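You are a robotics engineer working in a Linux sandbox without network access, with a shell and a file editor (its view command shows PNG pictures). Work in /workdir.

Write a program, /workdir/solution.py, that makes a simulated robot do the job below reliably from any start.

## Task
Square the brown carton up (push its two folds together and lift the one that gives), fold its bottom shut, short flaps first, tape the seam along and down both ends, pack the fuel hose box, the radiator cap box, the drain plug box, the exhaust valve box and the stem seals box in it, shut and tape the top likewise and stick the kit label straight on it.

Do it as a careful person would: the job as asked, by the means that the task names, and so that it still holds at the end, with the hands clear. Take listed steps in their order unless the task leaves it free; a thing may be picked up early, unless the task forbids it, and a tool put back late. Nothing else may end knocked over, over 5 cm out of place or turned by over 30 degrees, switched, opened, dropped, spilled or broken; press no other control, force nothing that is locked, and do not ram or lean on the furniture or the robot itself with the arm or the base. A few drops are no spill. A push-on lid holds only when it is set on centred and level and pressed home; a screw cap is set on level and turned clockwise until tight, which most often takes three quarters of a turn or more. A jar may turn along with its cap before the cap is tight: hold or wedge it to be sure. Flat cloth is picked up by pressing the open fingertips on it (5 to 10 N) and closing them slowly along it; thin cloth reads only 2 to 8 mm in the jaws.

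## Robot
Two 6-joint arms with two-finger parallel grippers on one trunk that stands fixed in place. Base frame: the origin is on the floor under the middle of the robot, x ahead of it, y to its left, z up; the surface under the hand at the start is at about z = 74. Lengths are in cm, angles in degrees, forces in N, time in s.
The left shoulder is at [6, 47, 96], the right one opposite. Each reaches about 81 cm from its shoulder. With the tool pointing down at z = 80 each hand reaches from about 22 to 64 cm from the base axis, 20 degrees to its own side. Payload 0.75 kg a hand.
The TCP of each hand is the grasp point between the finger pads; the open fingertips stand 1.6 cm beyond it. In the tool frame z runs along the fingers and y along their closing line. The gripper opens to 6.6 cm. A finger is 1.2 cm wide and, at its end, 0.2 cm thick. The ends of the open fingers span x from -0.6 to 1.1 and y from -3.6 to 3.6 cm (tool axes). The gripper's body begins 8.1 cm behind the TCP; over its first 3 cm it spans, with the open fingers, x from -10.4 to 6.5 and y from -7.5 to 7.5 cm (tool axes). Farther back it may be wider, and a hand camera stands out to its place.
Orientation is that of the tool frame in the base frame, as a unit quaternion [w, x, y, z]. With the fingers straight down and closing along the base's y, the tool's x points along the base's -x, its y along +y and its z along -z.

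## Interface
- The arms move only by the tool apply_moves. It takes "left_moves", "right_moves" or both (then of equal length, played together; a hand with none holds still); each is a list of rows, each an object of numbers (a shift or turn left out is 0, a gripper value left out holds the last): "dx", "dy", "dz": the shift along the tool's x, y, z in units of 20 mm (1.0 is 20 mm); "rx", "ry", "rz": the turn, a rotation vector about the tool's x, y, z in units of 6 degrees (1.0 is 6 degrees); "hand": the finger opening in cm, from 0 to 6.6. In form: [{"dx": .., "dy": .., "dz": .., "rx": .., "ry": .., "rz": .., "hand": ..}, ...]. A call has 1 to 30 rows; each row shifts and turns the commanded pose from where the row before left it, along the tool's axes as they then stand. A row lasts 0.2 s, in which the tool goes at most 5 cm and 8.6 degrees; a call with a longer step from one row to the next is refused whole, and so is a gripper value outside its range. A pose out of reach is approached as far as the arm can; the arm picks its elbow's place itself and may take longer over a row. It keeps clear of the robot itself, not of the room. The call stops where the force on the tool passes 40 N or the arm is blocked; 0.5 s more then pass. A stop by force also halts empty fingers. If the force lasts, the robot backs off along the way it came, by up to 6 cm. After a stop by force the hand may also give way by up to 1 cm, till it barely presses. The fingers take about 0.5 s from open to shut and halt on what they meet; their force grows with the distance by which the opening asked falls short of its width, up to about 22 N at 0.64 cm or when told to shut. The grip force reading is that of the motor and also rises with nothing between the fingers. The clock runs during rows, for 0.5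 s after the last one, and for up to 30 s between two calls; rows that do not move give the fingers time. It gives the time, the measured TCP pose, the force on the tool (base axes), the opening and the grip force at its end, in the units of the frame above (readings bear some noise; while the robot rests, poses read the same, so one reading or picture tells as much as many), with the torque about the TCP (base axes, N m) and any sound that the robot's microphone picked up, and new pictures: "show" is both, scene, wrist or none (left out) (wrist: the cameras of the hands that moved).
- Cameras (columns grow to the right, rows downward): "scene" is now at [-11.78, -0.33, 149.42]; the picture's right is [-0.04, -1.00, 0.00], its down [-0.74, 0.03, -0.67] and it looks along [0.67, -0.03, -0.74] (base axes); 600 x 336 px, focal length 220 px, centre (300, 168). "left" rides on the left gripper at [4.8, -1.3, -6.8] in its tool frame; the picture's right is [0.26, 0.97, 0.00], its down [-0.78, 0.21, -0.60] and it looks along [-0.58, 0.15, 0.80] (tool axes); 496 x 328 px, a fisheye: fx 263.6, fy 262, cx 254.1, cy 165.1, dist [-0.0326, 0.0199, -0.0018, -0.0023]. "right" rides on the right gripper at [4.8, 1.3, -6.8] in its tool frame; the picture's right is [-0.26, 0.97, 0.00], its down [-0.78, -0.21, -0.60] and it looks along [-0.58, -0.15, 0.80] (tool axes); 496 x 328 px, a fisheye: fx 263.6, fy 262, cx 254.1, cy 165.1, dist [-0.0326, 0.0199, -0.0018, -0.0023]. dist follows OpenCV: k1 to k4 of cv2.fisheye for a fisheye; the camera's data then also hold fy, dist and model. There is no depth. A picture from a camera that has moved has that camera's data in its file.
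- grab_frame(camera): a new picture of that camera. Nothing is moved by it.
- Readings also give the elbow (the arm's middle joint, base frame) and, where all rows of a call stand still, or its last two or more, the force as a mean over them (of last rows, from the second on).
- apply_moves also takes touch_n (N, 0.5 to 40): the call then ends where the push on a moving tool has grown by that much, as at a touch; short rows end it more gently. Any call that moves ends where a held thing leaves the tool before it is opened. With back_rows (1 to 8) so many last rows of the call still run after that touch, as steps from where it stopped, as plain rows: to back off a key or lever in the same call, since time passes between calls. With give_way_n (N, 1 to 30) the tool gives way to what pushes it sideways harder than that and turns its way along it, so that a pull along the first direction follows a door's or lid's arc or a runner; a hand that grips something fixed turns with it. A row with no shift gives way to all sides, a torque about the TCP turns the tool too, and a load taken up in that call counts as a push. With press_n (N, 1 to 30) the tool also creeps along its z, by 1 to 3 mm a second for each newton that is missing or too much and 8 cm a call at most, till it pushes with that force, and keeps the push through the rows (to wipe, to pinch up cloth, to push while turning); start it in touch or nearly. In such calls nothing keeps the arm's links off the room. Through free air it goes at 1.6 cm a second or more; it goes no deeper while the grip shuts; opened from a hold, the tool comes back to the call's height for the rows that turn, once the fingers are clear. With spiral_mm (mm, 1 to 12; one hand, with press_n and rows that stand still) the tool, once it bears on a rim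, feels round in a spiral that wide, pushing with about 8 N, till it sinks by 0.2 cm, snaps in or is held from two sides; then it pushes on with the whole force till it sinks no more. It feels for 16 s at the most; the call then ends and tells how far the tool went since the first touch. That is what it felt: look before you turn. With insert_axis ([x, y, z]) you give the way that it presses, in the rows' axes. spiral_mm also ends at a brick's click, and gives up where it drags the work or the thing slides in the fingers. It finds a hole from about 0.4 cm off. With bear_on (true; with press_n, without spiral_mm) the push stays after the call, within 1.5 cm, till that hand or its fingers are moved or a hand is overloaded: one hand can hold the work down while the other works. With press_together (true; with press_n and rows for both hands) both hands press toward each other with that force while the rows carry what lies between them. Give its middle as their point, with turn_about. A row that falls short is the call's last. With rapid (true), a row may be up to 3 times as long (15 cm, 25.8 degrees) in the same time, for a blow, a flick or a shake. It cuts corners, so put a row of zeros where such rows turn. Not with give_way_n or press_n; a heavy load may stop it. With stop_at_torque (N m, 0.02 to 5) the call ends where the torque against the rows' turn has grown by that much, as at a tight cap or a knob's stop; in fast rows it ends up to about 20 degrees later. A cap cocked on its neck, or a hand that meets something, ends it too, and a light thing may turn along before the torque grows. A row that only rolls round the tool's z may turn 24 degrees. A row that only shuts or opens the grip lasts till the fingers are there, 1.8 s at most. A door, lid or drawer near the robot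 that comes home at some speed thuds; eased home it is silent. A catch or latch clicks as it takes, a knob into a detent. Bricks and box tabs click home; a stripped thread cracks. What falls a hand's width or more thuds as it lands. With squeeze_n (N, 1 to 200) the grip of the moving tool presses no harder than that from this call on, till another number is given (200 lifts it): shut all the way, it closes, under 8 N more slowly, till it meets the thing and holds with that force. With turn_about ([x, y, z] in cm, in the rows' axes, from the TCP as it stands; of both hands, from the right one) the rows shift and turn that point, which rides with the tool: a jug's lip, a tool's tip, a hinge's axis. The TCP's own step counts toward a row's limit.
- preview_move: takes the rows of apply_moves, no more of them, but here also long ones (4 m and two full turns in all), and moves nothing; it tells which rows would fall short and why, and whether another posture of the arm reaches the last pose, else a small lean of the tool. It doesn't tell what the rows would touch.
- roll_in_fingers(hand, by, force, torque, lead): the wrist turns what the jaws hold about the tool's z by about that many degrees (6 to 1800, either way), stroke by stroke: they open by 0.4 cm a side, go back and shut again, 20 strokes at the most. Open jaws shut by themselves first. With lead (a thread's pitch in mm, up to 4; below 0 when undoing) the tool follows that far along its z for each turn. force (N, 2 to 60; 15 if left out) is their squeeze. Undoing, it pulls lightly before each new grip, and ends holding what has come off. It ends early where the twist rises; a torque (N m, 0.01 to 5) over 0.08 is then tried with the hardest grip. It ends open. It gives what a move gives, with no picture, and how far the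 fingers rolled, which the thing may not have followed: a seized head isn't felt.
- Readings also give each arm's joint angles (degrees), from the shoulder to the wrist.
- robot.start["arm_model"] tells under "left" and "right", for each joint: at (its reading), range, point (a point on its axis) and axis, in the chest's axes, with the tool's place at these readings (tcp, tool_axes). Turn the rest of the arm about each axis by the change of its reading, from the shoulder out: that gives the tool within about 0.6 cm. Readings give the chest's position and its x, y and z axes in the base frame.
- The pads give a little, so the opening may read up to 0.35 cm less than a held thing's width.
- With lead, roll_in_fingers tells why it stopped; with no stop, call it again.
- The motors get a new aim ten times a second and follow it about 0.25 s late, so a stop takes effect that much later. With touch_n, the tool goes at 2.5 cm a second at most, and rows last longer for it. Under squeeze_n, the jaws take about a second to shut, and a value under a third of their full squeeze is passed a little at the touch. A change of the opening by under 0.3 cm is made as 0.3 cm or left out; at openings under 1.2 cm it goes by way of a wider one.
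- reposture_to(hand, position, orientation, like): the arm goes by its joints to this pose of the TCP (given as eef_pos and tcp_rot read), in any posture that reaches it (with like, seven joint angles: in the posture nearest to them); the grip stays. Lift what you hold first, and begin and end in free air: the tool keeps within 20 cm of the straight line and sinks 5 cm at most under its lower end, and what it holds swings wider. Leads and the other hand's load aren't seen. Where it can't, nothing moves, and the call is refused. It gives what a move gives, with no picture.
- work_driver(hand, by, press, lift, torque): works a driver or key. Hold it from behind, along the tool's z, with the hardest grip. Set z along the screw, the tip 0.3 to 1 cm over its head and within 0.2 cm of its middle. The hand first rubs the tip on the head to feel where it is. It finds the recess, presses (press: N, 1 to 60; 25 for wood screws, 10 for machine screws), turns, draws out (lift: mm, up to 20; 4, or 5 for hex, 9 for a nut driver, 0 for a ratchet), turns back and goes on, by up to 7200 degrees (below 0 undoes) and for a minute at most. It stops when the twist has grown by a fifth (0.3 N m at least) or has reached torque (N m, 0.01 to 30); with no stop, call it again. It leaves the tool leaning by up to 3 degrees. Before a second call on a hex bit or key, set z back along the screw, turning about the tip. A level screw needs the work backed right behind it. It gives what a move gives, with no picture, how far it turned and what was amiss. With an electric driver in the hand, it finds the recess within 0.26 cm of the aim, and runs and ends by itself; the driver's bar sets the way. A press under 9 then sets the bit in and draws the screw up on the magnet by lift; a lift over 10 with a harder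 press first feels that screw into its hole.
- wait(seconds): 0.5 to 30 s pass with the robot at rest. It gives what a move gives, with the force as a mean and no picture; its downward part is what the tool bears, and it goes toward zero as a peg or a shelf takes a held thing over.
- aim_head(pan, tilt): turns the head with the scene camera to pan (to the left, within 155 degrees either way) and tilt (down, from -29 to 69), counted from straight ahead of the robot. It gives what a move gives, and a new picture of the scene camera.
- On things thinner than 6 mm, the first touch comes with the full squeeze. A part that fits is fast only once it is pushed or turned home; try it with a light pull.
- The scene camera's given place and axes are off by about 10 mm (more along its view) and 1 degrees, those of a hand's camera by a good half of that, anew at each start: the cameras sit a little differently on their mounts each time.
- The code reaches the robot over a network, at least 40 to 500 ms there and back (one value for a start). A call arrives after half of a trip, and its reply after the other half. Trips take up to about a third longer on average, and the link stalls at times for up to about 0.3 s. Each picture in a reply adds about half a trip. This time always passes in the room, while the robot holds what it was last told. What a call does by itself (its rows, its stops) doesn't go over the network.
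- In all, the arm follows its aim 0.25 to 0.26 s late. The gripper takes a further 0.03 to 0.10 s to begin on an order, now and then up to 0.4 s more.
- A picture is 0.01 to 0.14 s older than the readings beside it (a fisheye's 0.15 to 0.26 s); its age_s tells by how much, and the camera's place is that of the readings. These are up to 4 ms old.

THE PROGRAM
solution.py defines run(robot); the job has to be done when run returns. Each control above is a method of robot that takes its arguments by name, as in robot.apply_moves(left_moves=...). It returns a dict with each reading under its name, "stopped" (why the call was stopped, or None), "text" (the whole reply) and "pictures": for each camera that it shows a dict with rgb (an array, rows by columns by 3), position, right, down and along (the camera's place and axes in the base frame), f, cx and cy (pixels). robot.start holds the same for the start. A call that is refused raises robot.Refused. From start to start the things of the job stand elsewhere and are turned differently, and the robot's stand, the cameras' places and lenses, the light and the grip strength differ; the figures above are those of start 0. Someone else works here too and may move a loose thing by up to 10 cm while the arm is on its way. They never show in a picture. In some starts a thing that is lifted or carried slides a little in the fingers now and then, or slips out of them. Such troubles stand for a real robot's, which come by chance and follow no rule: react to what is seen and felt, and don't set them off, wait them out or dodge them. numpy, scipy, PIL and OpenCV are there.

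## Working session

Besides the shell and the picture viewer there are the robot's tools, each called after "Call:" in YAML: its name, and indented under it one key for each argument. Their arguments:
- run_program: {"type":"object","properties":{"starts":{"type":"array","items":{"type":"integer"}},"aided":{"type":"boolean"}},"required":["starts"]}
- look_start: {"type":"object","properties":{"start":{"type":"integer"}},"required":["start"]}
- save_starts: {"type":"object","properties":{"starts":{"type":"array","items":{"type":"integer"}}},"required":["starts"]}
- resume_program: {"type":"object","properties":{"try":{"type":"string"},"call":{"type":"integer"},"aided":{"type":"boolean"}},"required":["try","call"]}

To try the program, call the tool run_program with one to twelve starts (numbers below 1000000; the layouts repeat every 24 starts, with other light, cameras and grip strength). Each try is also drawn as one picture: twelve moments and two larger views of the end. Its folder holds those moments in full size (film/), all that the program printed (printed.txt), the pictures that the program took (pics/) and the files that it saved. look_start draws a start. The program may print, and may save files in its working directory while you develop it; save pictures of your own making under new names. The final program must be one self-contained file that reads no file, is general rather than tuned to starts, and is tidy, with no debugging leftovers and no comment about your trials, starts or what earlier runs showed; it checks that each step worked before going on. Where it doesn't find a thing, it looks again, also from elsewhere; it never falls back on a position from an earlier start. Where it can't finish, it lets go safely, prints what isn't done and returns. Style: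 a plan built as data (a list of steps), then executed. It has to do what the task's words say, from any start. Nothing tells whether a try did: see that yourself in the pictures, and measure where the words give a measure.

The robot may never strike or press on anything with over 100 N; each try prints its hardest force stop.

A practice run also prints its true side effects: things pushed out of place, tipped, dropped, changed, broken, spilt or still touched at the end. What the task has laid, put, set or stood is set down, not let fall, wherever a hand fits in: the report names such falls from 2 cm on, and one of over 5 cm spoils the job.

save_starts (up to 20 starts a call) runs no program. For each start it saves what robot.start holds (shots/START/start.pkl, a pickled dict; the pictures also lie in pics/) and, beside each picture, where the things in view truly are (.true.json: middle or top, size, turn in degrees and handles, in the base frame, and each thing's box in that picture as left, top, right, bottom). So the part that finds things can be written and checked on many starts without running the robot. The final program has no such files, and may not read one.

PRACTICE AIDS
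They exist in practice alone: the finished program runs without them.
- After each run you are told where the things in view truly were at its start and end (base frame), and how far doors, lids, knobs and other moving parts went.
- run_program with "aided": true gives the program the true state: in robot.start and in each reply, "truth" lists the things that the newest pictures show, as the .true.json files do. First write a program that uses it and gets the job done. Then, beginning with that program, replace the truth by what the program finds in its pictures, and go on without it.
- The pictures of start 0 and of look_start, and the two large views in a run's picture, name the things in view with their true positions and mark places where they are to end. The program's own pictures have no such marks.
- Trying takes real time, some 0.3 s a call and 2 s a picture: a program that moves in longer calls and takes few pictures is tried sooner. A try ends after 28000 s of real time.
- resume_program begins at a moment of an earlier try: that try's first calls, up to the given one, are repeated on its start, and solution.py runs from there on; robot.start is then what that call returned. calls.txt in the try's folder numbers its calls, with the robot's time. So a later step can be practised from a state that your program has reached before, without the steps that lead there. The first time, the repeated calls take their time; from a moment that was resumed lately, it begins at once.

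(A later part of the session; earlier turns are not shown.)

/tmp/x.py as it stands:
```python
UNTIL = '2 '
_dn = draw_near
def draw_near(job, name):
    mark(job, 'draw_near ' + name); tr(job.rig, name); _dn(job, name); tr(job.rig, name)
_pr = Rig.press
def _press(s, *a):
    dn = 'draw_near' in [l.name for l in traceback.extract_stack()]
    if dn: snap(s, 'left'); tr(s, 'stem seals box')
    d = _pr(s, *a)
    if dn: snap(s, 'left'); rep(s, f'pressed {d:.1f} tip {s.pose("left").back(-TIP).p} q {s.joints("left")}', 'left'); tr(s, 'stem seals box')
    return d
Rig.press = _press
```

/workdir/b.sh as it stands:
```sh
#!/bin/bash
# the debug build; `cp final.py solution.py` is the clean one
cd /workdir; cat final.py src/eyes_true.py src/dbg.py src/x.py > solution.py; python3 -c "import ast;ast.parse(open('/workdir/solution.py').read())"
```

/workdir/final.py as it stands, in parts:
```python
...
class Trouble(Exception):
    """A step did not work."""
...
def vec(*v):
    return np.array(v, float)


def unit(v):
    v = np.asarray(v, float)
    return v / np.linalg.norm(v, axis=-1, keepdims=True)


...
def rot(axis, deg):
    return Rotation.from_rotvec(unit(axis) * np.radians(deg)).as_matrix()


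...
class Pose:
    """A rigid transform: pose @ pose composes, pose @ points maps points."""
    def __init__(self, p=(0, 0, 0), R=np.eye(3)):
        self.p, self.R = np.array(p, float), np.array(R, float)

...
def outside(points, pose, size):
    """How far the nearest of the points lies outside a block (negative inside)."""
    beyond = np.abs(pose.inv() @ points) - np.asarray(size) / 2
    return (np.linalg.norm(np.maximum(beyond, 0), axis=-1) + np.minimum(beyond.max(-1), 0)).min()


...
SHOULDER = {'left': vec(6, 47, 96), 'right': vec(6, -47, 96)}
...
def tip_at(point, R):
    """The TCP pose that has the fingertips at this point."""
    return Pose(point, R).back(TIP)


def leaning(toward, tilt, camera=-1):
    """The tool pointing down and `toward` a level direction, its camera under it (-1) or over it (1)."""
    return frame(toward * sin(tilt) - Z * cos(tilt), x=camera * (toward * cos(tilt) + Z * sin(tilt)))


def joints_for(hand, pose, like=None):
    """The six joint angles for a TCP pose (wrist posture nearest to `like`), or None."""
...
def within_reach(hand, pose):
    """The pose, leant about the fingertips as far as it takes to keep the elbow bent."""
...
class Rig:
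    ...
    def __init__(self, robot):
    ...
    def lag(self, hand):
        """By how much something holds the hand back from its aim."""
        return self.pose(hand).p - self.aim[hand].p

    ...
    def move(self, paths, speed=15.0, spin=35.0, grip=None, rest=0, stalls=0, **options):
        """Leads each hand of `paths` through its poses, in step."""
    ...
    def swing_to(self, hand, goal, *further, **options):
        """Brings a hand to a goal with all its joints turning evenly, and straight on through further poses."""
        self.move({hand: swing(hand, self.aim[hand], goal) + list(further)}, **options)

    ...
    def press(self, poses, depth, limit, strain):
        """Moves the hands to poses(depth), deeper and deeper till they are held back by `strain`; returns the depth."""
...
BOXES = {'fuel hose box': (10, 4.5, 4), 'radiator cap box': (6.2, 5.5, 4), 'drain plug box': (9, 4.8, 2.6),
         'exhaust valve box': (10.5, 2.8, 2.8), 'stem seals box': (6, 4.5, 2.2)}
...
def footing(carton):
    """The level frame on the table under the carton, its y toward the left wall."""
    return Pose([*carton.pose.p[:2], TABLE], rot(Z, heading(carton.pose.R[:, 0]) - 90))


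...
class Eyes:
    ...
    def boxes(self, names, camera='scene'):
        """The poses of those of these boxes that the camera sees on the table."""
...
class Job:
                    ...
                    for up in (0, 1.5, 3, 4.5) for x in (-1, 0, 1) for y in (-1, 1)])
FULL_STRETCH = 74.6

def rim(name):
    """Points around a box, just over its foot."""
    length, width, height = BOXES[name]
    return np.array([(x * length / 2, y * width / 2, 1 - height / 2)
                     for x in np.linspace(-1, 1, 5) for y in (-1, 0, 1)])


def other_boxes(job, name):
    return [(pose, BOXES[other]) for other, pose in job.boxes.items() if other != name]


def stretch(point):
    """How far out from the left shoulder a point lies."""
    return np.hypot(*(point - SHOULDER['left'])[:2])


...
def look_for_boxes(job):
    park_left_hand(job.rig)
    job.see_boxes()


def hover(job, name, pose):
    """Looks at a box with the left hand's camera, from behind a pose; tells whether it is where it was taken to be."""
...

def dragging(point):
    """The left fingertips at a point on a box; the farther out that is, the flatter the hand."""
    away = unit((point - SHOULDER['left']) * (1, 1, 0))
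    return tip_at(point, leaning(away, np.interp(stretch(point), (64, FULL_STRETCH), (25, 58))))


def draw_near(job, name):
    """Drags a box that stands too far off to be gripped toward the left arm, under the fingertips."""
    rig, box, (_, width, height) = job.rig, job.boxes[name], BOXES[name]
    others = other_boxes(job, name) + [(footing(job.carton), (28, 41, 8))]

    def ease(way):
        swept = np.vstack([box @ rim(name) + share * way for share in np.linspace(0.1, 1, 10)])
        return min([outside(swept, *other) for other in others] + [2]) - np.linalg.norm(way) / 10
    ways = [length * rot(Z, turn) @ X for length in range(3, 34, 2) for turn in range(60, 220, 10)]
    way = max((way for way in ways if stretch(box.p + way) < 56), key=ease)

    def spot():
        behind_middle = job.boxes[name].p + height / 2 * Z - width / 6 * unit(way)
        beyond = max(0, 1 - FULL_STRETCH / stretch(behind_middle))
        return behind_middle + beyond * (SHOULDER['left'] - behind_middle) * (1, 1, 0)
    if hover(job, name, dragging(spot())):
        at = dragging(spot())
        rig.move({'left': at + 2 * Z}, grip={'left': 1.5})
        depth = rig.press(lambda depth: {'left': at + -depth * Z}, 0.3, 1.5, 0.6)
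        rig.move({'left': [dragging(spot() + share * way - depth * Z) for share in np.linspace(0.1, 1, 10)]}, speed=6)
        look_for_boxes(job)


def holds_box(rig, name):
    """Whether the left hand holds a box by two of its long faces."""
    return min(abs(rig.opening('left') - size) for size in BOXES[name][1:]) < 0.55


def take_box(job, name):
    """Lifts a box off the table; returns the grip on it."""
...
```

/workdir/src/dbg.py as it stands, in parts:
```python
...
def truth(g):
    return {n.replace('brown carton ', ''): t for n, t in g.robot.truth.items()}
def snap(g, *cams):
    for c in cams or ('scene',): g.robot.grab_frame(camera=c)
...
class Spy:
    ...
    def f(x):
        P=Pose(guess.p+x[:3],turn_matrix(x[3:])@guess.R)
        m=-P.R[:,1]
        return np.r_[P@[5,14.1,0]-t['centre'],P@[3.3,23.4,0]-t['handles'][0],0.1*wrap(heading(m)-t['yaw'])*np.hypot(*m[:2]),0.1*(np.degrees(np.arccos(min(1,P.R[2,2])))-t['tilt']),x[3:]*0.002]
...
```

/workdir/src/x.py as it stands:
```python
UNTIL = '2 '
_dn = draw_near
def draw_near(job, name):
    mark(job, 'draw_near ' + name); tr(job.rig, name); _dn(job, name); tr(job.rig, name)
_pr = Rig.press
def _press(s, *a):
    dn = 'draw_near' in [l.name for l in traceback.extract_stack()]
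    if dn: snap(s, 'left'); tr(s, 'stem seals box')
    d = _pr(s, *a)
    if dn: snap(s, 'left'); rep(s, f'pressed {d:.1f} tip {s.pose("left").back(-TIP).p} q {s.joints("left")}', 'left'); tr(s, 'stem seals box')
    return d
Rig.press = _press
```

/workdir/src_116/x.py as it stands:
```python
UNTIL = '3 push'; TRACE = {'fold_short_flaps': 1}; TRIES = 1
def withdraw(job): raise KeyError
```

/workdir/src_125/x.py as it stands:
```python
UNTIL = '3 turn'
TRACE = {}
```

Call:
run_program:
  starts: [6008]
  aided: true

```text
start 6008: the program ran to its end; ended at 246 s after 108 calls; force stops 0; side effects: none; picture: runs/145_start6008/film.png
truly, at the start (base frame, cm): brown carton middle [47.9, 1.1, 74.2], turned -89.0 degrees; fuel hose box middle [54.7, 47.5, 76.0], turned -164.0 degrees; brown carton inside top [43.4, 1.0, 82.8], turned -89.0 degrees; radiator cap box middle [38.3, 34.1, 76.0], turned 63.0 degrees; drain plug box middle [39.3, 20.2, 75.3], turned -126.0 degrees; exhaust valve box middle [64.4, 30.7, 75.4], turned 114.0 degrees; stem seals box middle [68.0, 14.7, 75.1], turned -94.0 degrees; kit label middle [59.8, -43.7, 81.5], turned -95.0 degrees; brown carton back bottom flap middle [38.8, -16.1, 75.2], turned to 0.0 degrees (shut 90.0, open 0.0); brown carton back wall middle [48.2, -15.9, 75.2], turned to 178.0 degrees (shut 90.0, open 0.0); brown carton front bottom flap middle [38.5, 0.9, 74.2], turned to 0.0 degrees (shut 90.0, open 0.0); brown carton back top flap middle [57.6, -15.7, 75.2], turned to 0.0 degrees (shut 90.0, open 0.0); brown carton left bottom flap middle [38.8, 4.5, 74.9], turned to 0.0 degrees (shut 90.0, open 0.0); brown carton left wall middle [47.8, 4.6, 74.9], turned to 2.0 degrees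 (shut 90.0, open 0.0); brown carton front top flap middle [57.3, 1.3, 74.2], turned to 0.0 degrees (shut 90.0, open 0.0); brown carton left top flap middle [56.8, 4.8, 74.9], turned to 0.0 degrees (shut 90.0, open 0.0)
truly, at the end (base frame, cm): brown carton middle [47.9, 1.1, 74.2], turned -89.0 degrees; fuel hose box middle [54.7, 47.5, 76.0], turned -164.0 degrees; brown carton inside top [43.4, 1.0, 82.8], turned -89.0 degrees; radiator cap box middle [39.8, 58.2, 76.0], turned 90.0 degrees; drain plug box middle [51.5, 60.6, 75.3], turned 0.0 degrees; exhaust valve box middle [35.9, 44.4, 75.4], turned 90.0 degrees; stem seals box middle [44.0, 38.5, 75.1], turned -90.0 degrees; kit label middle [59.8, -43.7, 81.5], turned -95.0 degrees; red tape gun middle [42.8, -48.3, 76.9], turned 92.0 degrees; brown carton back bottom flap middle [38.8, -16.1, 75.2], turned to 0.0 degrees (shut 90.0, open 0.0); brown carton back wall middle [48.2, -15.9, 75.2], turned to 178.0 degrees (shut 90.0, open 0.0); brown carton left bottom flap middle [38.8, 4.5, 74.9], turned to 0.0 degrees (shut 90.0, open 0.0); brown carton back top flap middle [57.6, -15.7, 75.2], turned to 0.0 degrees (shut 90.0, open 0.0); label feeder middle [62.4, -43.9, 77.7], turned -95.0 degrees; brown carton left wall middle [47.8, 4.6, 74.9], turned to 2.0 degrees (shut 90.0, open 0.0); brown carton front bottom flap middle [38.5, 0.9, 74.2], turned to 0.0 degrees (shut 90.0, open 0.0)
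truly, parts that move: brown carton back bottom flap turns from 90 (shut) to 0 (open) degrees: 0 at the start, 0 to 0 on the way, 0 at the end; brown carton back wall turns from 90 (shut) to 0 (open) degrees: 178 at the start, 178 to 178 on the way, 178 at the end; brown carton front bottom flap turns from 90 (shut) to 0 (open) degrees: 0 at the start, 0 to 0 on the way, 0 at the end; brown carton back top flap turns from 90 (shut) to 0 (open) degrees: 0 at the start, 0 to 0 on the way, 0 at the end; brown carton left bottom flap turns from 90 (shut) to 0 (open) degrees: 0 at the start, 0 to 0 on the way, 0 at the end; brown carton left wall turns from 90 (shut) to 0 (open) degrees: 2 at the start, 2 to 2 on the way, 2 at the end; brown carton front top flap turns from 90 (shut) to 0 (open) degrees: 0 at the start, 0 to 0 on the way, 0 at the end; brown carton left top flap turns from 90 (shut) to 0 (open) degrees: 0 at the start, 0 to 0 on the way, 0 at the end
```

```bash
cd /workdir && sed -n '/draw_near/,$p' runs/145_start6008/printed.txt | sed 's/T: p .*T\[\] |/T:/' | cut -c1-170 | head -30
```

```text
@80 t185 draw_near stem seals box
     T: stem sea [68.0, 14.7, 75.1] -94.0 0
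     T: stem sea [68.0, 14.7, 75.1] -94.0 0
pressed 0.3 tip [68.9 13.2 77.1] q [28.3 59.9 58.8 -0.7 13.   0.8] l e [ 0.1 -0.2  1.1] F [-6  4  5] w1.5   
     T: stem sea [68.1, 14.7, 75.1] -94.0 0
     T: stem sea [57.4, 27.2, 75.1] -88.0 0
@108 t246 1 make_room
DONE
END call 108                                                                                                                                                              
```

```bash
cd /workdir && cat >> src/x.py <<'EOF'
JUMP = '0 '
def prepare(job): job.__init__(job.rig.robot)
EOF
./b.sh; sed -n 80,94p runs/144_start6008/calls.txt | tr '\n' ';'
```

```text
80 184.2 s grab_frame;81 191.8 s apply_moves;82 192.9 s apply_moves;83 193.3 s grab_frame;84 195.9 s apply_moves;85 197.6 s apply_moves;86 198.6 s apply_moves;87 199.7 s apply_moves;88 203.6 s apply_moves;89 209.4 s apply_moves;90 209.8 s grab_frame;91 217.5 s apply_moves;92 219.3 s apply_moves;93 219.7 s grab_frame;94 221.0 s reposture_to;
```

Call:
resume_program:
  try: "144_start6008"
  call: 89
  aided: true

```text
start 6008: the program ran to its end; ended at 412 s after 97 calls; force stops 0; side effects: none; picture: runs/146_start6008/film.png
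truly, at the start (base frame, cm): brown carton middle [47.9, 1.1, 74.2], turned -89.0 degrees; fuel hose box middle [54.7, 47.5, 76.0], turned -164.0 degrees; brown carton inside top [43.4, 1.0, 82.8], turned -89.0 degrees; radiator cap box middle [38.3, 34.1, 76.0], turned 63.0 degrees; drain plug box middle [39.3, 20.2, 75.3], turned -126.0 degrees; exhaust valve box middle [64.4, 30.7, 75.4], turned 114.0 degrees; stem seals box middle [68.0, 14.7, 75.1], turned -94.0 degrees; kit label middle [59.8, -43.7, 81.5], turned -95.0 degrees; brown carton back bottom flap middle [38.8, -16.1, 75.2], turned to 0.0 degrees (shut 90.0, open 0.0); brown carton back wall middle [48.2, -15.9, 75.2], turned to 178.0 degrees (shut 90.0, open 0.0); brown carton front bottom flap middle [38.5, 0.9, 74.2], turned to 0.0 degrees (shut 90.0, open 0.0); brown carton back top flap middle [57.6, -15.7, 75.2], turned to 0.0 degrees (shut 90.0, open 0.0); brown carton left bottom flap middle [38.8, 4.5, 74.9], turned to 0.0 degrees (shut 90.0, open 0.0); brown carton left wall middle [47.8, 4.6, 74.9], turned to 2.0 degrees (shut 90.0, open 0.0); brown carton front top flap middle [57.3, 1.3, 74.2], turned to 0.0 degrees (shut 90.0, open 0.0); brown carton left top flap middle [56.8, 4.8, 74.9], turned to 0.0 degrees (shut 90.0, open 0.0)
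truly, at the end (base frame, cm): fuel hose box middle [54.7, 47.5, 76.0], turned -164.0 degrees; brown carton inside top [43.4, 1.0, 82.8], turned -89.0 degrees; radiator cap box middle [39.8, 58.0, 76.0], turned 90.0 degrees; drain plug box middle [51.6, 60.5, 75.3], turned 0.0 degrees; exhaust valve box middle [36.0, 44.7, 75.4], turned 90.0 degrees; stem seals box middle [70.9, 6.4, 75.1], turned -92.0 degrees; kit label middle [59.8, -43.7, 81.5], turned -95.0 degrees; red tape gun middle [42.8, -48.3, 76.9], turned 92.0 degrees; brown carton back bottom flap middle [38.8, -16.1, 75.2], turned to 0.0 degrees (shut 90.0, open 0.0); brown carton back wall middle [48.2, -15.9, 75.2], turned to 178.0 degrees (shut 90.0, open 0.0); brown carton left bottom flap middle [38.8, 4.5, 74.9], turned to 0.0 degrees (shut 90.0, open 0.0); brown carton back top flap middle [57.6, -15.7, 75.2], turned to 0.0 degrees (shut 90.0, open 0.0); label feeder middle [62.4, -43.9, 77.7], turned -95.0 degrees
truly, parts that move: brown carton back bottom flap turns from 90 (shut) to 0 (open) degrees: 0 at the start, 0 to 0 on the way, 0 at the end; brown carton back wall turns from 90 (shut) to 0 (open) degrees: 178 at the start, 178 to 178 on the way, 178 at the end; brown carton front bottom flap turns from 90 (shut) to 0 (open) degrees: 0 at the start, 0 to 0 on the way, 0 at the end; brown carton back top flap turns from 90 (shut) to 0 (open) degrees: 0 at the start, 0 to 0 on the way, 0 at the end; brown carton left bottom flap turns from 90 (shut) to 0 (open) degrees: 0 at the start, 0 to 0 on the way, 0 at the end; brown carton left wall turns from 90 (shut) to 0 (open) degrees: 2 at the start, 2 to 2 on the way, 2 at the end; brown carton front top flap turns from 90 (shut) to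 0 (open) degrees: 0 at the start, 0 to 0 on the way, 0 at the end; brown carton left top flap turns from 90 (shut) to 0 (open) degrees: 0 at the start, 0 to 0 on the way, 0 at the end
```

```bash
cd /workdir && sed -n '/draw_near/,$p' runs/146_start6008/printed.txt | sed 's/T: p .*T\[\] |/T:/' | cut -c1-170 | head -12; sed -n 40,60p runs/146_start6008/calls.txt | head -3
```

```text
@121 t302 draw_near stem seals box
     T: stem sea [70.9, 6.4, 75.1] -92.0 0
TROUBLE make_room:1237 take_box:1187 draw_near:2302 draw_near:1168 hover:1138 swing_to:372 the left hand cannot reach [63. 12. 82.]
     T: p [48.  -7.4 74.7] yaw 91 tilt 90 sq 2 B[] T[] 
@131 t327 withdrawn
@131 t327 draw_near stem seals box
     T: stem sea [70.9, 6.4, 75.1] -92.0 0
TROUBLE make_room:1237 take_box:1187 draw_near:2302 draw_near:1168 hover:1138 swing_to:372 the left hand cannot reach [62. 11. 81.]
     T: p [48.  -7.4 74.7] yaw 91 tilt 90 sq 2 B[] T[] 
@141 t345 withdrawn
@141 t345 draw_near stem seals box
     T: stem sea [70.9, 6.4, 75.1] -92.0 0
40 92.5 s grab_frame
41 93.3 s grab_frame
42 100.4 s apply_moves
```

```bash
cd /workdir && cat > /tmp/e3.py <<'EOF'
F='final.py'
s = open(F).read()
s = s.replace("(64, FULL_STRETCH), (25, 58)", "(64, FULL_STRETCH), (25, 55)")
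s = s.replace('''    def spot():
        behind_middle = job.boxes[name].p + height / 2 * Z - width / 6 * unit(way)
        beyond = max(0, 1 - FULL_STRETCH / stretch(behind_middle))
        return behind_middle + beyond * (SHOULDER['left'] - behind_middle) * (1, 1, 0)
    if hover(job, name, dragging(spot())):
''', '''    def spot(reach=FULL_STRETCH):
        behind_middle = job.boxes[name].p + height / 2 * Z - width / 6 * unit(way)
        beyond = max(0, 1 - reach / stretch(behind_middle))
        return behind_middle + beyond * (SHOULDER['left'] - behind_middle) * (1, 1, 0)
    if hover(job, name, dragging(spot(70))):
''')
open(F, 'w').write(s)
EOF
python3 /tmp/e3.py; ./b.sh; python3 - <<'EOF'
from final import *
np.set_printoptions(precision=1,suppress=True)
for r in (56,60,64,66,68,70,72,74.6):
    P=dragging(SHOULDER['left']*(1,1,0)+vec(r,0,76.2))
    print(r, *[joints_for('left',within_reach('left',p))[[1,2,3,4]] for p in (P@Pose([3,0,-6])+3*Z,P+2*Z,P+-1.5*Z)])
EOF
```

```text
56 [ 24.  102.9  -0.   28. ] [37.8 89.7 -0.  27.4] [42.1 89.7 -0.  23.2]
60 [30.2 92.  -0.  32.8] [44.3 76.9 -0.  33.8] [48.3 76.9 -0.  29.9]
64 [37.  79.6 -0.  38.4] [52.2 61.2 -0.  41.6] [55.8 61.2 -0.  37.9]
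66 [38.  81.2 -0.  30.2] [53.4 60.8 -0.  35.1] [57.2 60.5 -0.  31.6]
68 [39.5 82.  -0.  22.1] [55.2 59.8 -0.  28.7] [59.1 59.2 -0.  25.4]
70 [41.7 82.1 -0.  14.1] [57.4 58.1 -0.  22.5] [61.5 57.  -0.  19.5]
72 [44.6 81.3 -0.   6.4] [60.3 55.4 -0.  16.7] [64.6 53.8 -0.  14. ]
74.6 [  49.4   78.6 -180.     3. ] [65.1 49.8 -0.  10.1] [69.9 47.2 -0.   7.9]
```

Call:
resume_program:
  try: "144_start6008"
  call: 89
  aided: true

```text
start 6008: the program ran to its end; ended at 1607 s after 685 calls; force stops 0; side effects: none; picture: runs/147_start6008/film.png
truly, at the start (base frame, cm): brown carton middle [47.9, 1.1, 74.2], turned -89.0 degrees; fuel hose box middle [54.7, 47.5, 76.0], turned -164.0 degrees; brown carton inside top [43.4, 1.0, 82.8], turned -89.0 degrees; radiator cap box middle [38.3, 34.1, 76.0], turned 63.0 degrees; drain plug box middle [39.3, 20.2, 75.3], turned -126.0 degrees; exhaust valve box middle [64.4, 30.7, 75.4], turned 114.0 degrees; stem seals box middle [68.0, 14.7, 75.1], turned -94.0 degrees; kit label middle [59.8, -43.7, 81.5], turned -95.0 degrees; brown carton back bottom flap middle [38.8, -16.1, 75.2], turned to 0.0 degrees (shut 90.0, open 0.0); brown carton back wall middle [48.2, -15.9, 75.2], turned to 178.0 degrees (shut 90.0, open 0.0); brown carton front bottom flap middle [38.5, 0.9, 74.2], turned to 0.0 degrees (shut 90.0, open 0.0); brown carton back top flap middle [57.6, -15.7, 75.2], turned to 0.0 degrees (shut 90.0, open 0.0); brown carton left bottom flap middle [38.8, 4.5, 74.9], turned to 0.0 degrees (shut 90.0, open 0.0); brown carton left wall middle [47.8, 4.6, 74.9], turned to 2.0 degrees (shut 90.0, open 0.0); brown carton front top flap middle [57.3, 1.3, 74.2], turned to 0.0 degrees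 (shut 90.0, open 0.0); brown carton left top flap middle [56.8, 4.8, 74.9], turned to 0.0 degrees (shut 90.0, open 0.0)
truly, at the end (base frame, cm): fuel hose box middle [54.7, 47.5, 76.0], turned -164.0 degrees; brown carton inside top [43.4, 1.0, 82.8], turned -89.0 degrees; radiator cap box middle [39.8, 58.0, 76.0], turned 90.0 degrees; drain plug box middle [51.6, 60.5, 75.3], turned 0.0 degrees; exhaust valve box middle [36.0, 44.7, 75.4], turned 90.0 degrees; stem seals box middle [71.9, 6.1, 75.1], turned -98.0 degrees; kit label middle [59.8, -43.7, 81.5], turned -95.0 degrees; red tape gun middle [42.8, -48.3, 76.9], turned 92.0 degrees; brown carton back bottom flap middle [38.8, -16.1, 75.2], turned to 0.0 degrees (shut 90.0, open 0.0); brown carton back wall middle [48.2, -15.9, 75.2], turned to 178.0 degrees (shut 90.0, open 0.0); brown carton left bottom flap middle [38.8, 4.5, 74.9], turned to 0.0 degrees (shut 90.0, open 0.0); brown carton back top flap middle [57.6, -15.7, 75.2], turned to 0.0 degrees (shut 90.0, open 0.0); label feeder middle [62.4, -43.9, 77.7], turned -95.0 degrees
truly, parts that move: brown carton back bottom flap turns from 90 (shut) to 0 (open) degrees: 0 at the start, 0 to 0 on the way, 0 at the end; brown carton back wall turns from 90 (shut) to 0 (open) degrees: 178 at the start, 178 to 178 on the way, 178 at the end; brown carton front bottom flap turns from 90 (shut) to 0 (open) degrees: 0 at the start, 0 to 0 on the way, 0 at the end; brown carton back top flap turns from 90 (shut) to 0 (open) degrees: 0 at the start, 0 to 0 on the way, 0 at the end; brown carton left bottom flap turns from 90 (shut) to 0 (open) degrees: 0 at the start, 0 to 0 on the way, 0 at the end; brown carton left wall turns from 90 (shut) to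 0 (open) degrees: 2 at the start, 2 to 2 on the way, 2 at the end; brown carton front top flap turns from 90 (shut) to 0 (open) degrees: 0 at the start, 0 to 0 on the way, 0 at the end; brown carton left top flap turns from 90 (shut) to 0 (open) degrees: 0 at the start, 0 to 0 on the way, 0 at the end
```

```bash
cd /workdir && sed -n '/draw_near/,$p' runs/147_start6008/printed.txt | sed 's/T: p .*T\[\] |/T:/' | cut -c1-170 | head -24
```

```text
@121 t303 draw_near stem seals box
     T: stem sea [70.9, 6.4, 75.1] -92.0 0
   EYE box stem seal [ 0.3 -0.9  0.   0.4] 
     T: stem sea [70.9, 6.4, 75.1] -92.0 0
pressed 0.3 tip [69.   6.5 77.1] q [32.7 67.1 48.6  1.3  8.2 -1.3] l e [ 0.2 -0.2  1.2] F [-7  5  7] w1.5   
     T: stem sea [70.9, 6.3, 75.1] -92.0 0
   EYE boxes radiator  [-0.8 -0.9 -0.  89.5] 
     T: stem sea [70.9, 6.3, 75.1] -92.0 0
@135 t333 draw_near stem seals box
     T: stem sea [70.9, 6.3, 75.1] -92.0 0
   EYE box stem seal [ 0.3 -0.8  0.   0.6] 
     T: stem sea [70.9, 6.3, 75.1] -92.0 0
pressed 0.3 tip [68.9  6.3 77.1] q [32.9 67.3 48.1 -0.1  8.7  0.2] l e [ 0.2 -0.3  1.2] F [-8  5  7] w1.6   
     T: stem sea [70.9, 6.3, 75.1] -92.0 0
   EYE boxes radiator  [-0.8 -0.9 -0.  89.6] 
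     T: stem sea [70.9, 6.4, 75.1] -92.0 0
@149 t362 draw_near stem seals box
     T: stem sea [70.9, 6.4, 75.1] -92.0 0
   EYE box stem seal [ 0.3 -0.9  0.   0.3] 
     T: stem sea [70.9, 6.4, 75.1] -92.0 0
pressed 0.3 tip [69.   6.3 77.1] q [33.  67.4 47.9 -3.   8.4  3.1] l e [ 0.2 -0.3  1.2] F [-5  6  5] w1.5   
     T: stem sea [70.9, 6.4, 75.1] -92.0 0
   EYE boxes radiator  [-0.7 -0.9 -0.  89.6] 
     T: stem sea [70.9, 6.4, 75.1] -92.0 0
```

```bash
cd /workdir && cat > /tmp/e4.py <<'EOF'
F='final.py'
s = open(F).read()
a = s.index('def dragging(point):'); b = s.index('def holds_box(')
s = s[:a] + '''def dragging(point):
    """The lower edge of the left fingertips at a point; the farther out that is, the flatter the hand."""
    away = unit((point - SHOULDER['left']) * (1, 1, 0))
    return tip_at(point, leaning(away, np.interp(stretch(point), (63, FULL_STRETCH), (25, 55)))) @ Pose(-1.1 * X)


def drag_spot(job, name):
    """The middle of a box's top, or as near to it as the fingertips reach from the nearest corner."""
    box = job.boxes[name]
    for x, y, _ in np.linspace(box.p, min(box @ rim(name), key=stretch), 30):
        spot = vec(x, y, box.p[2] + BOXES[name][2] / 2)
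        if stretch(spot) < FULL_STRETCH:
            return spot
    raise Trouble(f'the {name} is out of reach')


def draw_near(job, name):
    """Drags a box that stands too far off to be gripped toward the left arm, under the fingertips."""
    rig, box = job.rig, job.boxes[name]
    others = other_boxes(job, name) + [(footing(job.carton), (28, 41, 8))]

    def ease(way):
        swept = np.vstack([box @ rim(name) + share * way for share in np.linspace(0.1, 1, 10)])
        return min([outside(swept, *other) for other in others] + [2]) - np.linalg.norm(way) / 10
    ways = [length * rot(Z, turn) @ X for length in range(3, 34, 2) for turn in range(60, 220, 10)]
    way = max((way for way in ways if stretch(box.p + way) < 56), key=ease)
    if hover(job, name, dragging(drag_spot(job, name) + way / 4)):
        spot = drag_spot(job, name)
        rig.move({'left': dragging(spot + 2 * Z)}, grip={'left': 1.5})
        depth = rig.press(lambda depth: {'left': dragging(spot - depth * Z)}, 0.6, 1.8, 0.7)
        rig.move({'left': [dragging(spot + share * way - depth * Z) for share in np.linspace(0.1, 1, 10)]}, speed=6)
        look_for_boxes(job)


''' + s[b:]
s = s.replace("FULL_STRETCH = 74.6", "FULL_STRETCH = 74.5")
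open(F, 'w').write(s)
EOF
python3 /tmp/e4.py; echo "TRIES = 1" >> src/x.py; ./b.sh; python3 - <<'EOF'
from final import *
np.set_printoptions(precision=1,suppress=True)
for r in (58,63,66,70,72,74.5):
    at=lambda r,z: dragging(SHOULDER['left']*(1,1,0)+vec(r,0,76.2+z))
    print(r, *[joints_for('left',within_reach('left',p))[[1,3,4]] for p in (at(r-(r-55)/4,0)@Pose([3,0,-6])+3*Z,at(r,2),at(r,-.6),at(r,-1),at(r,-1.8))])
EOF
```

```text
58 [27.  -0.  31.3] [42.1 -0.  32.7] [45.  -0.  29.6] [45.5 -0.  29.1] [46.4 -0.  28.3]
63 [33.1 -0.  36.1] [51.7 -0.  42.1] [54.4 -0.  39.3] [54.8 -0.  38.9] [55.7 -0.  38.1]
66 [36.7 -0.  38.1] [53.8 -0.  33.6] [56.5 -0.  31. ] [57.  -0.  30.6] [57.9 -0.  29.8]
70 [38.4 -0.  27.2] [58.  -0.  22.8] [61.  -0.  20.4] [61.4 -0.  20.1] [62.4 -0.  19.5]
72 [39.6 -0.  21.8] [60.9 -0.  17.8] [64.  -0.  15.7] [64.5 -0.  15.4] [65.5 -0.  14.8]
74.5 [41.6 -0.  15.2] [65.5 -0.  12.4] [68.9 -0.  10.6] [69.4 -0.  10.4] [70.6 -0.  10. ]
```

Call:
resume_program:
  try: "144_start6008"
  call: 89
  aided: true

```text
start 6008: the program ran to its end; ended at 575 s after 168 calls; force stops 0; side effects: none; picture: runs/148_start6008/film.png
truly, at the start (base frame, cm): brown carton middle [47.9, 1.1, 74.2], turned -89.0 degrees; fuel hose box middle [54.7, 47.5, 76.0], turned -164.0 degrees; brown carton inside top [43.4, 1.0, 82.8], turned -89.0 degrees; radiator cap box middle [38.3, 34.1, 76.0], turned 63.0 degrees; drain plug box middle [39.3, 20.2, 75.3], turned -126.0 degrees; exhaust valve box middle [64.4, 30.7, 75.4], turned 114.0 degrees; stem seals box middle [68.0, 14.7, 75.1], turned -94.0 degrees; kit label middle [59.8, -43.7, 81.5], turned -95.0 degrees; brown carton back bottom flap middle [38.8, -16.1, 75.2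], turned to 0.0 degrees (shut 90.0, open 0.0); brown carton back wall middle [48.2, -15.9, 75.2], turned to 178.0 degrees (shut 90.0, open 0.0); brown carton front bottom flap middle [38.5, 0.9, 74.2], turned to 0.0 degrees (shut 90.0, open 0.0); brown carton back top flap middle [57.6, -15.7, 75.2], turned to 0.0 degrees (shut 90.0, open 0.0); brown carton left bottom flap middle [38.8, 4.5, 74.9], turned to 0.0 degrees (shut 90.0, open 0.0); brown carton left wall middle [47.8, 4.6, 74.9], turned to 2.0 degrees (shut 90.0, open 0.0); brown carton front top flap middle [57.3, 1.3, 74.2], turned to 0.0 degrees (shut 90.0, open 0.0); brown carton left top flap middle [56.8, 4.8, 74.9], turned to 0.0 degrees (shut 90.0, open 0.0)
truly, at the end (base frame, cm): fuel hose box middle [54.7, 47.5, 76.0], turned -164.0 degrees; brown carton inside top [43.4, 1.0, 82.8], turned -89.0 degrees; radiator cap box middle [39.8, 58.0, 76.0], turned 90.0 degrees; drain plug box middle [51.6, 60.5, 75.3], turned 0.0 degrees; exhaust valve box middle [36.0, 44.7, 75.4], turned 90.0 degrees; stem seals box middle [70.9, 6.4, 75.1], turned -91.0 degrees; kit label middle [59.8, -43.7, 81.5], turned -95.0 degrees; red tape gun middle [42.8, -48.3, 76.9], turned 92.0 degrees; brown carton back bottom flap middle [38.8, -16.1, 75.2], turned to 0.0 degrees (shut 90.0, open 0.0); brown carton back wall middle [48.2, -15.9, 75.2], turned to 178.0 degrees (shut 90.0, open 0.0); brown carton left bottom flap middle [38.8, 4.5, 74.9], turned to 0.0 degrees (shut 90.0, open 0.0); brown carton back top flap middle [57.6, -15.7, 75.2], turned to 0.0 degrees (shut 90.0, open 0.0); label feeder middle [62.4, -43.9, 77.7], turned -95.0 degrees
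truly, parts that move: brown carton back bottom flap turns from 90 (shut) to 0 (open) degrees: 0 at the start, 0 to 0 on the way, 0 at the end; brown carton back wall turns from 90 (shut) to 0 (open) degrees: 178 at the start, 178 to 178 on the way, 178 at the end; brown carton front bottom flap turns from 90 (shut) to 0 (open) degrees: 0 at the start, 0 to 0 on the way, 0 at the end; brown carton back top flap turns from 90 (shut) to 0 (open) degrees: 0 at the start, 0 to 0 on the way, 0 at the end; brown carton left bottom flap turns from 90 (shut) to 0 (open) degrees: 0 at the start, 0 to 0 on the way, 0 at the end; brown carton left wall turns from 90 (shut) to 0 (open) degrees: 2 at the start, 2 to 2 on the way, 2 at the end; brown carton front top flap turns from 90 (shut) to 0 (open) degrees: 0 at the start, 0 to 0 on the way, 0 at the end; brown carton left top flap turns from 90 (shut) to 0 (open) degrees: 0 at the start, 0 to 0 on the way, 0 at the end
```

```bash
cd /workdir && sed -n '/draw_near/,$p' runs/148_start6008/printed.txt | grep -v "EYE boxes" | sed 's/T: p .*T\[\] |/T:/' | cut -c1-150 | head -16
```

```text
@121 t303 draw_near stem seals box
     T: stem sea [70.9, 6.4, 75.1] -92.0 0
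   EYE box stem seal [ 0.4 -0.9  0.   0.3] 
     T: stem sea [70.9, 6.4, 75.1] -92.0 0
pressed 0.6 tip [70.1  7.6 77.2] q [31.6 68.1 45.8 -0.7 10.8  0.5] l e [ 0.1 -0.2  0.6] F [-6  4  4] w1.5   
     T: stem sea [70.9, 6.3, 75.1] -92.0 0
     T: stem sea [70.9, 6.3, 75.1] -92.0 0
@135 t334 draw_near stem seals box
     T: stem sea [70.9, 6.3, 75.1] -92.0 0
   EYE box stem seal [ 0.4 -0.8  0.   0.3] 
     T: stem sea [70.9, 6.3, 75.1] -92.0 0
pressed 0.6 tip [70.1  7.6 77.2] q [31.6 68.2 45.6 -1.5 11.1  1.5] l e [ 0.1 -0.1  0.6] F [-8  5  4] w1.6   
     T: stem sea [70.9, 6.3, 75.1] -92.0 0
     T: stem sea [70.9, 6.3, 75.1] -92.0 0
@149 t364 draw_near stem seals box
     T: stem sea [70.9, 6.3, 75.1] -92.0 0
```

```bash
cd /workdir && ls runs/148_start6008/pics | grep left.png | sed -n 7,12p | tr '\n' ' '; python3 - <<'EOF'
import glob,cv2,numpy as np
fs=sorted(glob.glob('runs/148_start6008/pics/*left.png'))
n=[int(f.split('/')[-1][:3]) for f in fs]
a=[cv2.imread(f)[::-1,::-1] for f in fs[8:10]]
sc=sorted(glob.glob('runs/148_start6008/pics/*scene.png'))
s=min(sc,key=lambda f:abs(int(f.split('/')[-1][:3])-n[9]-1))
z=cv2.resize(cv2.imread(s)[60:142,210:310],(400,328),interpolation=cv2.INTER_CUBIC)
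cv2.imwrite('v/a.png',np.hstack([a[0][:,60:440],a[1][:,60:440],z]))
EOF
```

```text
165_left.png 167_left.png 170_left.png 179_left.png 181_left.png 184_left.png 
```

View /workdir/v/a.png

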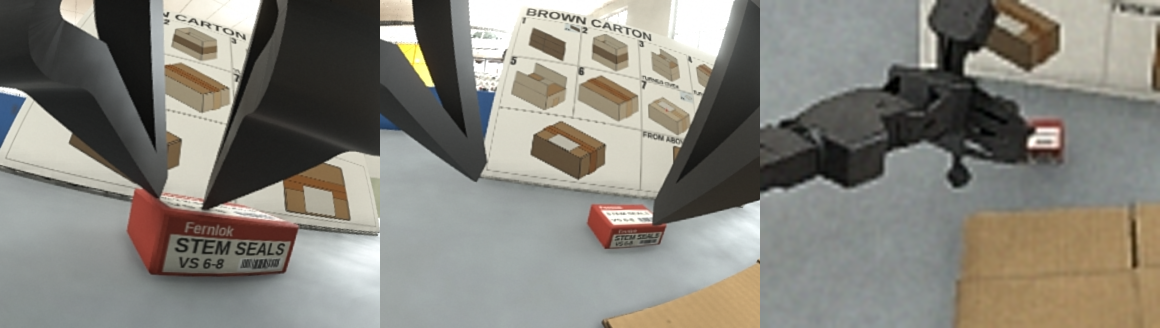

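```bash
cd /workdir && python3 - <<'EOF'
F='final.py'
s = open(F).read()
s = s.replace("""        depth = rig.press(lambda depth: {'left': dragging(spot - depth * Z)}, 0.6, 1.8, 0.7)
        rig.move({'left': [dragging(spot + share * way - depth * Z) for share in np.linspace(0.1, 1, 10)]}, speed=6)""",
"""        depth = rig.press(lambda depth: {'left': dragging(spot - depth * Z)}, 0.6, 1.3, 0.6) + 0.9
        rig.move({'left': [dragging(spot + share * way - depth * Z) for share in np.linspace(0.01, 1, 10)]}, speed=4)""")
open(F, 'w').write(s)
EOF
./b.sh
```

```text
(no output)
```

Call:
resume_program:
  try: "144_start6008"
  call: 89
  aided: true

```text
start 6008: the program ran to its end; ended at 598 s after 176 calls; force stops 0; side effects: none; picture: runs/149_start6008/film.png
truly, at the start (base frame, cm): brown carton middle [47.9, 1.1, 74.2], turned -89.0 degrees; fuel hose box middle [54.7, 47.5, 76.0], turned -164.0 degrees; brown carton inside top [43.4, 1.0, 82.8], turned -89.0 degrees; radiator cap box middle [38.3, 34.1, 76.0], turned 63.0 degrees; drain plug box middle [39.3, 20.2, 75.3], turned -126.0 degrees; exhaust valve box middle [64.4, 30.7, 75.4], turned 114.0 degrees; stem seals box middle [68.0, 14.7, 75.1], turned -94.0 degrees; kit label middle [59.8, -43.7, 81.5], turned -95.0 degrees; brown carton back bottom flap middle [38.8, -16.1, 75.2], turned to 0.0 degrees (shut 90.0, open 0.0); brown carton back wall middle [48.2, -15.9, 75.2], turned to 178.0 degrees (shut 90.0, open 0.0); brown carton front bottom flap middle [38.5, 0.9, 74.2], turned to 0.0 degrees (shut 90.0, open 0.0); brown carton back top flap middle [57.6, -15.7, 75.2], turned to 0.0 degrees (shut 90.0, open 0.0); brown carton left bottom flap middle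 [38.8, 4.5, 74.9], turned to 0.0 degrees (shut 90.0, open 0.0); brown carton left wall middle [47.8, 4.6, 74.9], turned to 2.0 degrees (shut 90.0, open 0.0); brown carton front top flap middle [57.3, 1.3, 74.2], turned to 0.0 degrees (shut 90.0, open 0.0); brown carton left top flap middle [56.8, 4.8, 74.9], turned to 0.0 degrees (shut 90.0, open 0.0)
truly, at the end (base frame, cm): fuel hose box middle [54.7, 47.5, 76.0], turned -164.0 degrees; brown carton inside top [43.4, 1.0, 82.8], turned -89.0 degrees; radiator cap box middle [39.8, 58.0, 76.0], turned 90.0 degrees; drain plug box middle [51.6, 60.5, 75.3], turned 0.0 degrees; exhaust valve box middle [36.0, 44.7, 75.4], turned 90.0 degrees; stem seals box middle [71.0, 6.3, 75.1], turned -92.0 degrees; kit label middle [59.8, -43.7, 81.5], turned -95.0 degrees; red tape gun middle [42.8, -48.3, 76.9], turned 92.0 degrees; brown carton back bottom flap middle [38.8, -16.1, 75.2], turned to 0.0 degrees (shut 90.0, open 0.0); brown carton back wall middle [48.2, -15.9, 75.2], turned to 178.0 degrees (shut 90.0, open 0.0); brown carton left bottom flap middle [38.8, 4.5, 74.9], turned to 0.0 degrees (shut 90.0, open 0.0); brown carton back top flap middle [57.6, -15.7, 75.2], turned to 0.0 degrees (shut 90.0, open 0.0); label feeder middle [62.4, -43.9, 77.7], turned -95.0 degrees
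truly, parts that move: brown carton back bottom flap turns from 90 (shut) to 0 (open) degrees: 0 at the start, 0 to 0 on the way, 0 at the end; brown carton back wall turns from 90 (shut) to 0 (open) degrees: 178 at the start, 178 to 178 on the way, 178 at the end; brown carton front bottom flap turns from 90 (shut) to 0 (open) degrees: 0 at the start, 0 to 0 on the way, 0 at the end; brown carton back top flap turns from 90 (shut) to 0 (open) degrees: 0 at the start, 0 to 0 on the way, 0 at the end; brown carton left bottom flap turns from 90 (shut) to 0 (open) degrees: 0 at the start, 0 to 0 on the way, 0 at the end; brown carton left wall turns from 90 (shut) to 0 (open) degrees: 2 at the start, 2 to 2 on the way, 2 at the end; brown carton front top flap turns from 90 (shut) to 0 (open) degrees: 0 at the start, 0 to 0 on the way, 0 at the end; brown carton left top flap turns from 90 (shut) to 0 (open) degrees: 0 at the start, 0 to 0 on the way, 0 at the end
```

```bash
cd /workdir && sed -n '/draw_near/,$p' runs/149_start6008/printed.txt | grep -v "EYE boxes" | sed 's/T: p .*T\[\] |/T:/' | cut -c1-150 | head -16
```

```text
@121 t303 draw_near stem seals box
     T: stem sea [70.9, 6.4, 75.1] -92.0 0
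   EYE box stem seal [ 0.3 -0.9  0.   0.3] 
     T: stem sea [70.9, 6.4, 75.1] -92.0 0
pressed 0.6 tip [70.   7.6 77.1] q [31.7 68.2 45.6  0.1 10.9 -0.1] l e [ 0.1 -0.1  0.6] F [-8  6  5] w1.5   
     T: stem sea [70.9, 6.3, 75.1] -92.0 0
     T: stem sea [70.9, 6.3, 75.1] -92.0 0
@136 t338 draw_near stem seals box
     T: stem sea [70.9, 6.3, 75.1] -92.0 0
   EYE box stem seal [ 0.3 -0.8  0.   0.3] 
     T: stem sea [70.9, 6.3, 75.1] -92.0 0
pressed 0.6 tip [69.9  7.5 77.1] q [31.7 68.1 46.1  1.6 10.4 -1.8] l e [-0.  -0.2  0.6] F [-8  6  5] w1.6   
     T: stem sea [70.9, 6.3, 75.1] -92.0 0
     T: stem sea [70.9, 6.4, 75.1] -92.0 0
@151 t370 draw_near stem seals box
     T: stem sea [70.9, 6.4, 75.1] -92.0 0
```

```bash
cd /workdir && grep -n " 30[1-4]\.[0-9] s" runs/149_start6008/calls.txt; cp src/x.py /tmp/x_far.py; cat > src/x.py <<'EOF'
UNTIL = '1 '
def extra(job):
    rig, name = job.rig, 'stem seals box'
    def box():
        snap(rig, 'left'); t = truth(rig)[name]; return np.array(t['centre']), t.get('tilt')
    hover(job, name, dragging(drag_spot(job, name) + vec(-4, 3, 0)))
    for tilt, roll, w, p in [(55, 0, 1.5, (69.5, 8.2)), (55, 0, 0, (69.6, 8.4)), (48, 0, 1.3, (69.3, 8.6)), (54, 15, 6.6, (69.5, 8.4)), (54, -15, 6.6, (69.5, 8.4))]:
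        spot = vec(*p, 76.2); away = unit((spot - SHOULDER['left']) * (1, 1, 0))
        R = leaning(away, tilt) @ rot(Z, roll)
        up = np.sign(R[2, 1]) if roll else 0
        at = tip_at(spot, R) @ Pose([-1.1, -up * w / 2, 0])
        try:
            rig.move({'left': at + 2 * Z}, grip={'left': w}, speed=6); b0 = box()[0]
            rig.move({'left': at + -0.5 * Z}, speed=4); out = []
            for d in (0.4, 1, 2, 4):
                rig.move({'left': at + (d * rot(Z, 130) @ X - 1.1 * Z)}, speed=3); b, t = box()
                out.append(f'{d}: {b - b0} t{t} lag{rig.lag("left")}')
            print(tilt, roll, w, *out)
            rig.move({'left': rig.aim['left'] + 3 * Z})
            if np.linalg.norm(box()[0] - b0) > 1.5: print('MOVED'); break
        except Trouble as e: print(tilt, roll, w, e)
EOF
./b.sh
```

```text
126:126 301.5 s reposture_to
127:127 302.6 s reposture_to
128:128 302.9 s grab_frame
129:129 303.9 s grab_frame
130:130 304.7 s grab_frame
```

Call:
resume_program:
  try: "149_start6008"
  call: 127
  aided: true

```text
start 6008: the program ran to its end; ended at 371 s after 59 calls; force stops 0; side effects: none; picture: runs/150_start6008/film.png
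truly, at the start (base frame, cm): brown carton middle [47.9, 1.1, 74.2], turned -89.0 degrees; fuel hose box middle [54.7, 47.5, 76.0], turned -164.0 degrees; brown carton inside top [43.4, 1.0, 82.8], turned -89.0 degrees; radiator cap box middle [38.3, 34.1, 76.0], turned 63.0 degrees; drain plug box middle [39.3, 20.2, 75.3], turned -126.0 degrees; exhaust valve box middle [64.4, 30.7, 75.4], turned 114.0 degrees; stem seals box middle [68.0, 14.7, 75.1], turned -94.0 degrees; kit label middle [59.8, -43.7, 81.5], turned -95.0 degrees; brown carton back bottom flap middle [38.8, -16.1, 75.2], turned to 0.0 degrees (shut 90.0, open 0.0); brown carton back wall middle [48.2, -15.9, 75.2], turned to 178.0 degrees (shut 90.0, open 0.0); brown carton front bottom flap middle [38.5, 0.9, 74.2], turned to 0.0 degrees (shut 90.0, open 0.0); brown carton back top flap middle [57.6, -15.7, 75.2], turned to 0.0 degrees (shut 90.0, open 0.0); brown carton left bottom flap middle [38.8, 4.5, 74.9], turned to 0.0 degrees (shut 90.0, open 0.0); brown carton left wall middle [47.8, 4.6, 74.9], turned to 2.0 degrees (shut 90.0, open 0.0); brown carton front top flap middle [57.3, 1.3, 74.2], turned to 0.0 degrees (shut 90.0, open 0.0); brown carton left top flap middle [56.8, 4.8, 74.9], turned to 0.0 degrees (shut 90.0, open 0.0)
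truly, at the end (base frame, cm): fuel hose box middle [54.7, 47.5, 76.0], turned -164.0 degrees; brown carton inside top [43.3, 1.0, 82.8], turned -88.0 degrees; radiator cap box middle [39.8, 58.0, 76.0], turned 90.0 degrees; drain plug box middle [51.6, 60.5, 75.3], turned 0.0 degrees; exhaust valve box middle [36.0, 44.7, 75.4], turned 90.0 degrees; stem seals box middle [70.9, 6.2, 75.1], turned -91.0 degrees; kit label middle [59.8, -43.7, 81.5], turned -95.0 degrees; brown carton left top flap middle [56.6, 4.9, 74.8], turned to 0.3 degrees (shut 90.0, open 0.0); brown carton front top flap middle [57.1, 1.4, 74.2], turned to -0.0 degrees (shut 90.0, open 0.0); brown carton left wall middle [47.6, 4.6, 74.9], turned to 2.0 degrees (shut 90.0, open 0.0); leaflet middle [88.8, -3.2, 87.3], turned -103.0 degrees; brown carton left bottom flap middle [38.6, 4.4, 74.9], turned to 0.0 degrees (shut 90.0, open 0.0); brown carton back top flap middle [57.6, -15.6, 75.2], turned to 0.0 degrees (shut 90.0, open 0.0); brown carton front bottom flap middle [38.3, 0.9, 74.2], turned to 0.0 degrees (shut 90.0, open 0.0); brown carton right top flap middle [57.3, -19.1, 74.5], turned to -0.0 degrees (shut 90.0, open 0.0); red tape gun middle [42.8, -48.3, 76.9], turned 92.0 degrees
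truly, parts that move: brown carton back bottom flap turns from 90 (shut) to 0 (open) degrees: 0 at the start, 0 to 0 on the way, 0 at the end; brown carton back wall turns from 90 (shut) to 0 (open) degrees: 178 at the start, 178 to 178 on the way, 178 at the end; brown carton front bottom flap turns from 90 (shut) to 0 (open) degrees: 0 at the start, 0 to 0 on the way, 0 at the end; brown carton back top flap turns from 90 (shut) to 0 (open) degrees: 0 at the start, 0 to 0 on the way, 0 at the end; brown carton left bottom flap turns from 90 (shut) to 0 (open) degrees: 0 at the start, 0 to 0 on the way, 0 at the end; brown carton left wall turns from 90 (shut) to 0 (open) degrees: 2 at the start, 2 to 2 on the way, 2 at the end; brown carton front top flap turns from 90 (shut) to 0 (open) degrees: 0 at the start, 0 to 0 on the way, -0 at the end; brown carton left top flap turns from 90 (shut) to 0 (open) degrees: 0 at the start, 0 to 0.3 on the way, 0.3 at the end
```

```bash
cd /workdir && cut -c1-260 runs/150_start6008/printed.txt | sed 's/  */ /g' | head -14
```

```text
resumed 0.08000000000001606 (121, 1) ../149_start6008/state3.pkl
 EYE box stem seal [ 0.5 -0.9 0. 0.4] 
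 !! short at call 134 ["as the arm can: row 4 (row 4: the arm can't take that pose from this posture; short by 0.3 cm and 0.0 degrees)"]
55 0 1.5 0.4: [ 0. -0.1 0. ] t0 lag[ 0.2 -0.4 1.1] 1: [ 0. -0.1 0. ] t0 lag[ 0.3 -0.3 1.1] 2: [0. 0. 0.] t0 lag[ 0. -0. 0.1] 4: [0. 0. 0.] t0 lag[-0.1 0. -0.1]
55 0 0 0.4: [ 0. -0.1 0. ] t0 lag[ 0.2 -0.4 1.1] 1: [ 0. -0.1 0. ] t0 lag[ 0.2 -0.3 1.1] 2: [ 0. -0.1 0. ] t0 lag[0.1 0. 0.1] 4: [ 0. -0.1 0. ] t0 lag[ 0.1 -0. 0. ]
48 0 1.3 the left hand cannot reach [69. 9. 78.]
54 15 6.6 0.4: [0. 0. 0.] t0 lag[ 0.2 -0.4 0.9] 1: [0. 0. 0.] t0 lag[ 0.2 -0.3 1. ] 2: [ 0. -0.1 0. ] t0 lag[ 0.1 -0.1 0.3] 4: [ 0. -0.1 0. ] t0 lag[ 0.1 -0.1 0.4]
54 -15 6.6 0.4: [0. 0. 0.] t0 lag[ 0.4 -0.1 1. ] 1: [0. 0. 0.] t0 lag[ 0.2 -0. 0.3] 2: [0. 0. 0.] t0 lag[ 0.2 -0.1 0.3] 4: [0. 0. 0.] t0 lag[ 0.1 -0.1 0.3]
DONE
END call 180 
```

```bash
cd /workdir && cat > src/x.py <<'EOF'
UNTIL = '1 '
def extra(job):
    rig, name = job.rig, 'stem seals box'
    def box():
        snap(rig, 'left'); t = truth(rig)[name]; return np.array(t['centre']), t.get('tilt')
    first = True
    for tilt, roll, w, p in [(51, 168, 1.3, (69.5, 8.5)), (51, 150, 0, (69.5, 8.5)), (53, 120, 0, (69.6, 8.4)), (53, 90, 0, (69.6, 8.4))]:
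        spot = vec(*p, 76.2); away = unit((spot - SHOULDER['left']) * (1, 1, 0))
        at = tip_at(spot, leaning(away, tilt) @ rot(Z, roll)) @ Pose([0.6 * (roll > 90), 0, 0])
        try:
            if first: rig.swing_to('left', at + 6 * Z); first = False
            rig.move({'left': at + 2 * Z}, grip={'left': w}, speed=6); b0 = box()[0]
            rig.move({'left': at + -0.5 * Z}, speed=4); out = []; snap(rig)
            for d in (0.4, 1, 2, 4):
                rig.move({'left': at + (d * rot(Z, 130) @ X - 1.0 * Z)}, speed=3); b, t = box()
                out.append(f'{d}: {b - b0} t{t} lag{rig.lag("left")}')
            print(tilt, roll, w, *out)
            rig.move({'left': rig.aim['left'] + 3 * Z})
            if np.linalg.norm(box()[0] - b0) > 1.5: print('MOVED'); break
        except Trouble as e: print(tilt, roll, w, e)
EOF
./b.sh
```

```text
(no output)
```

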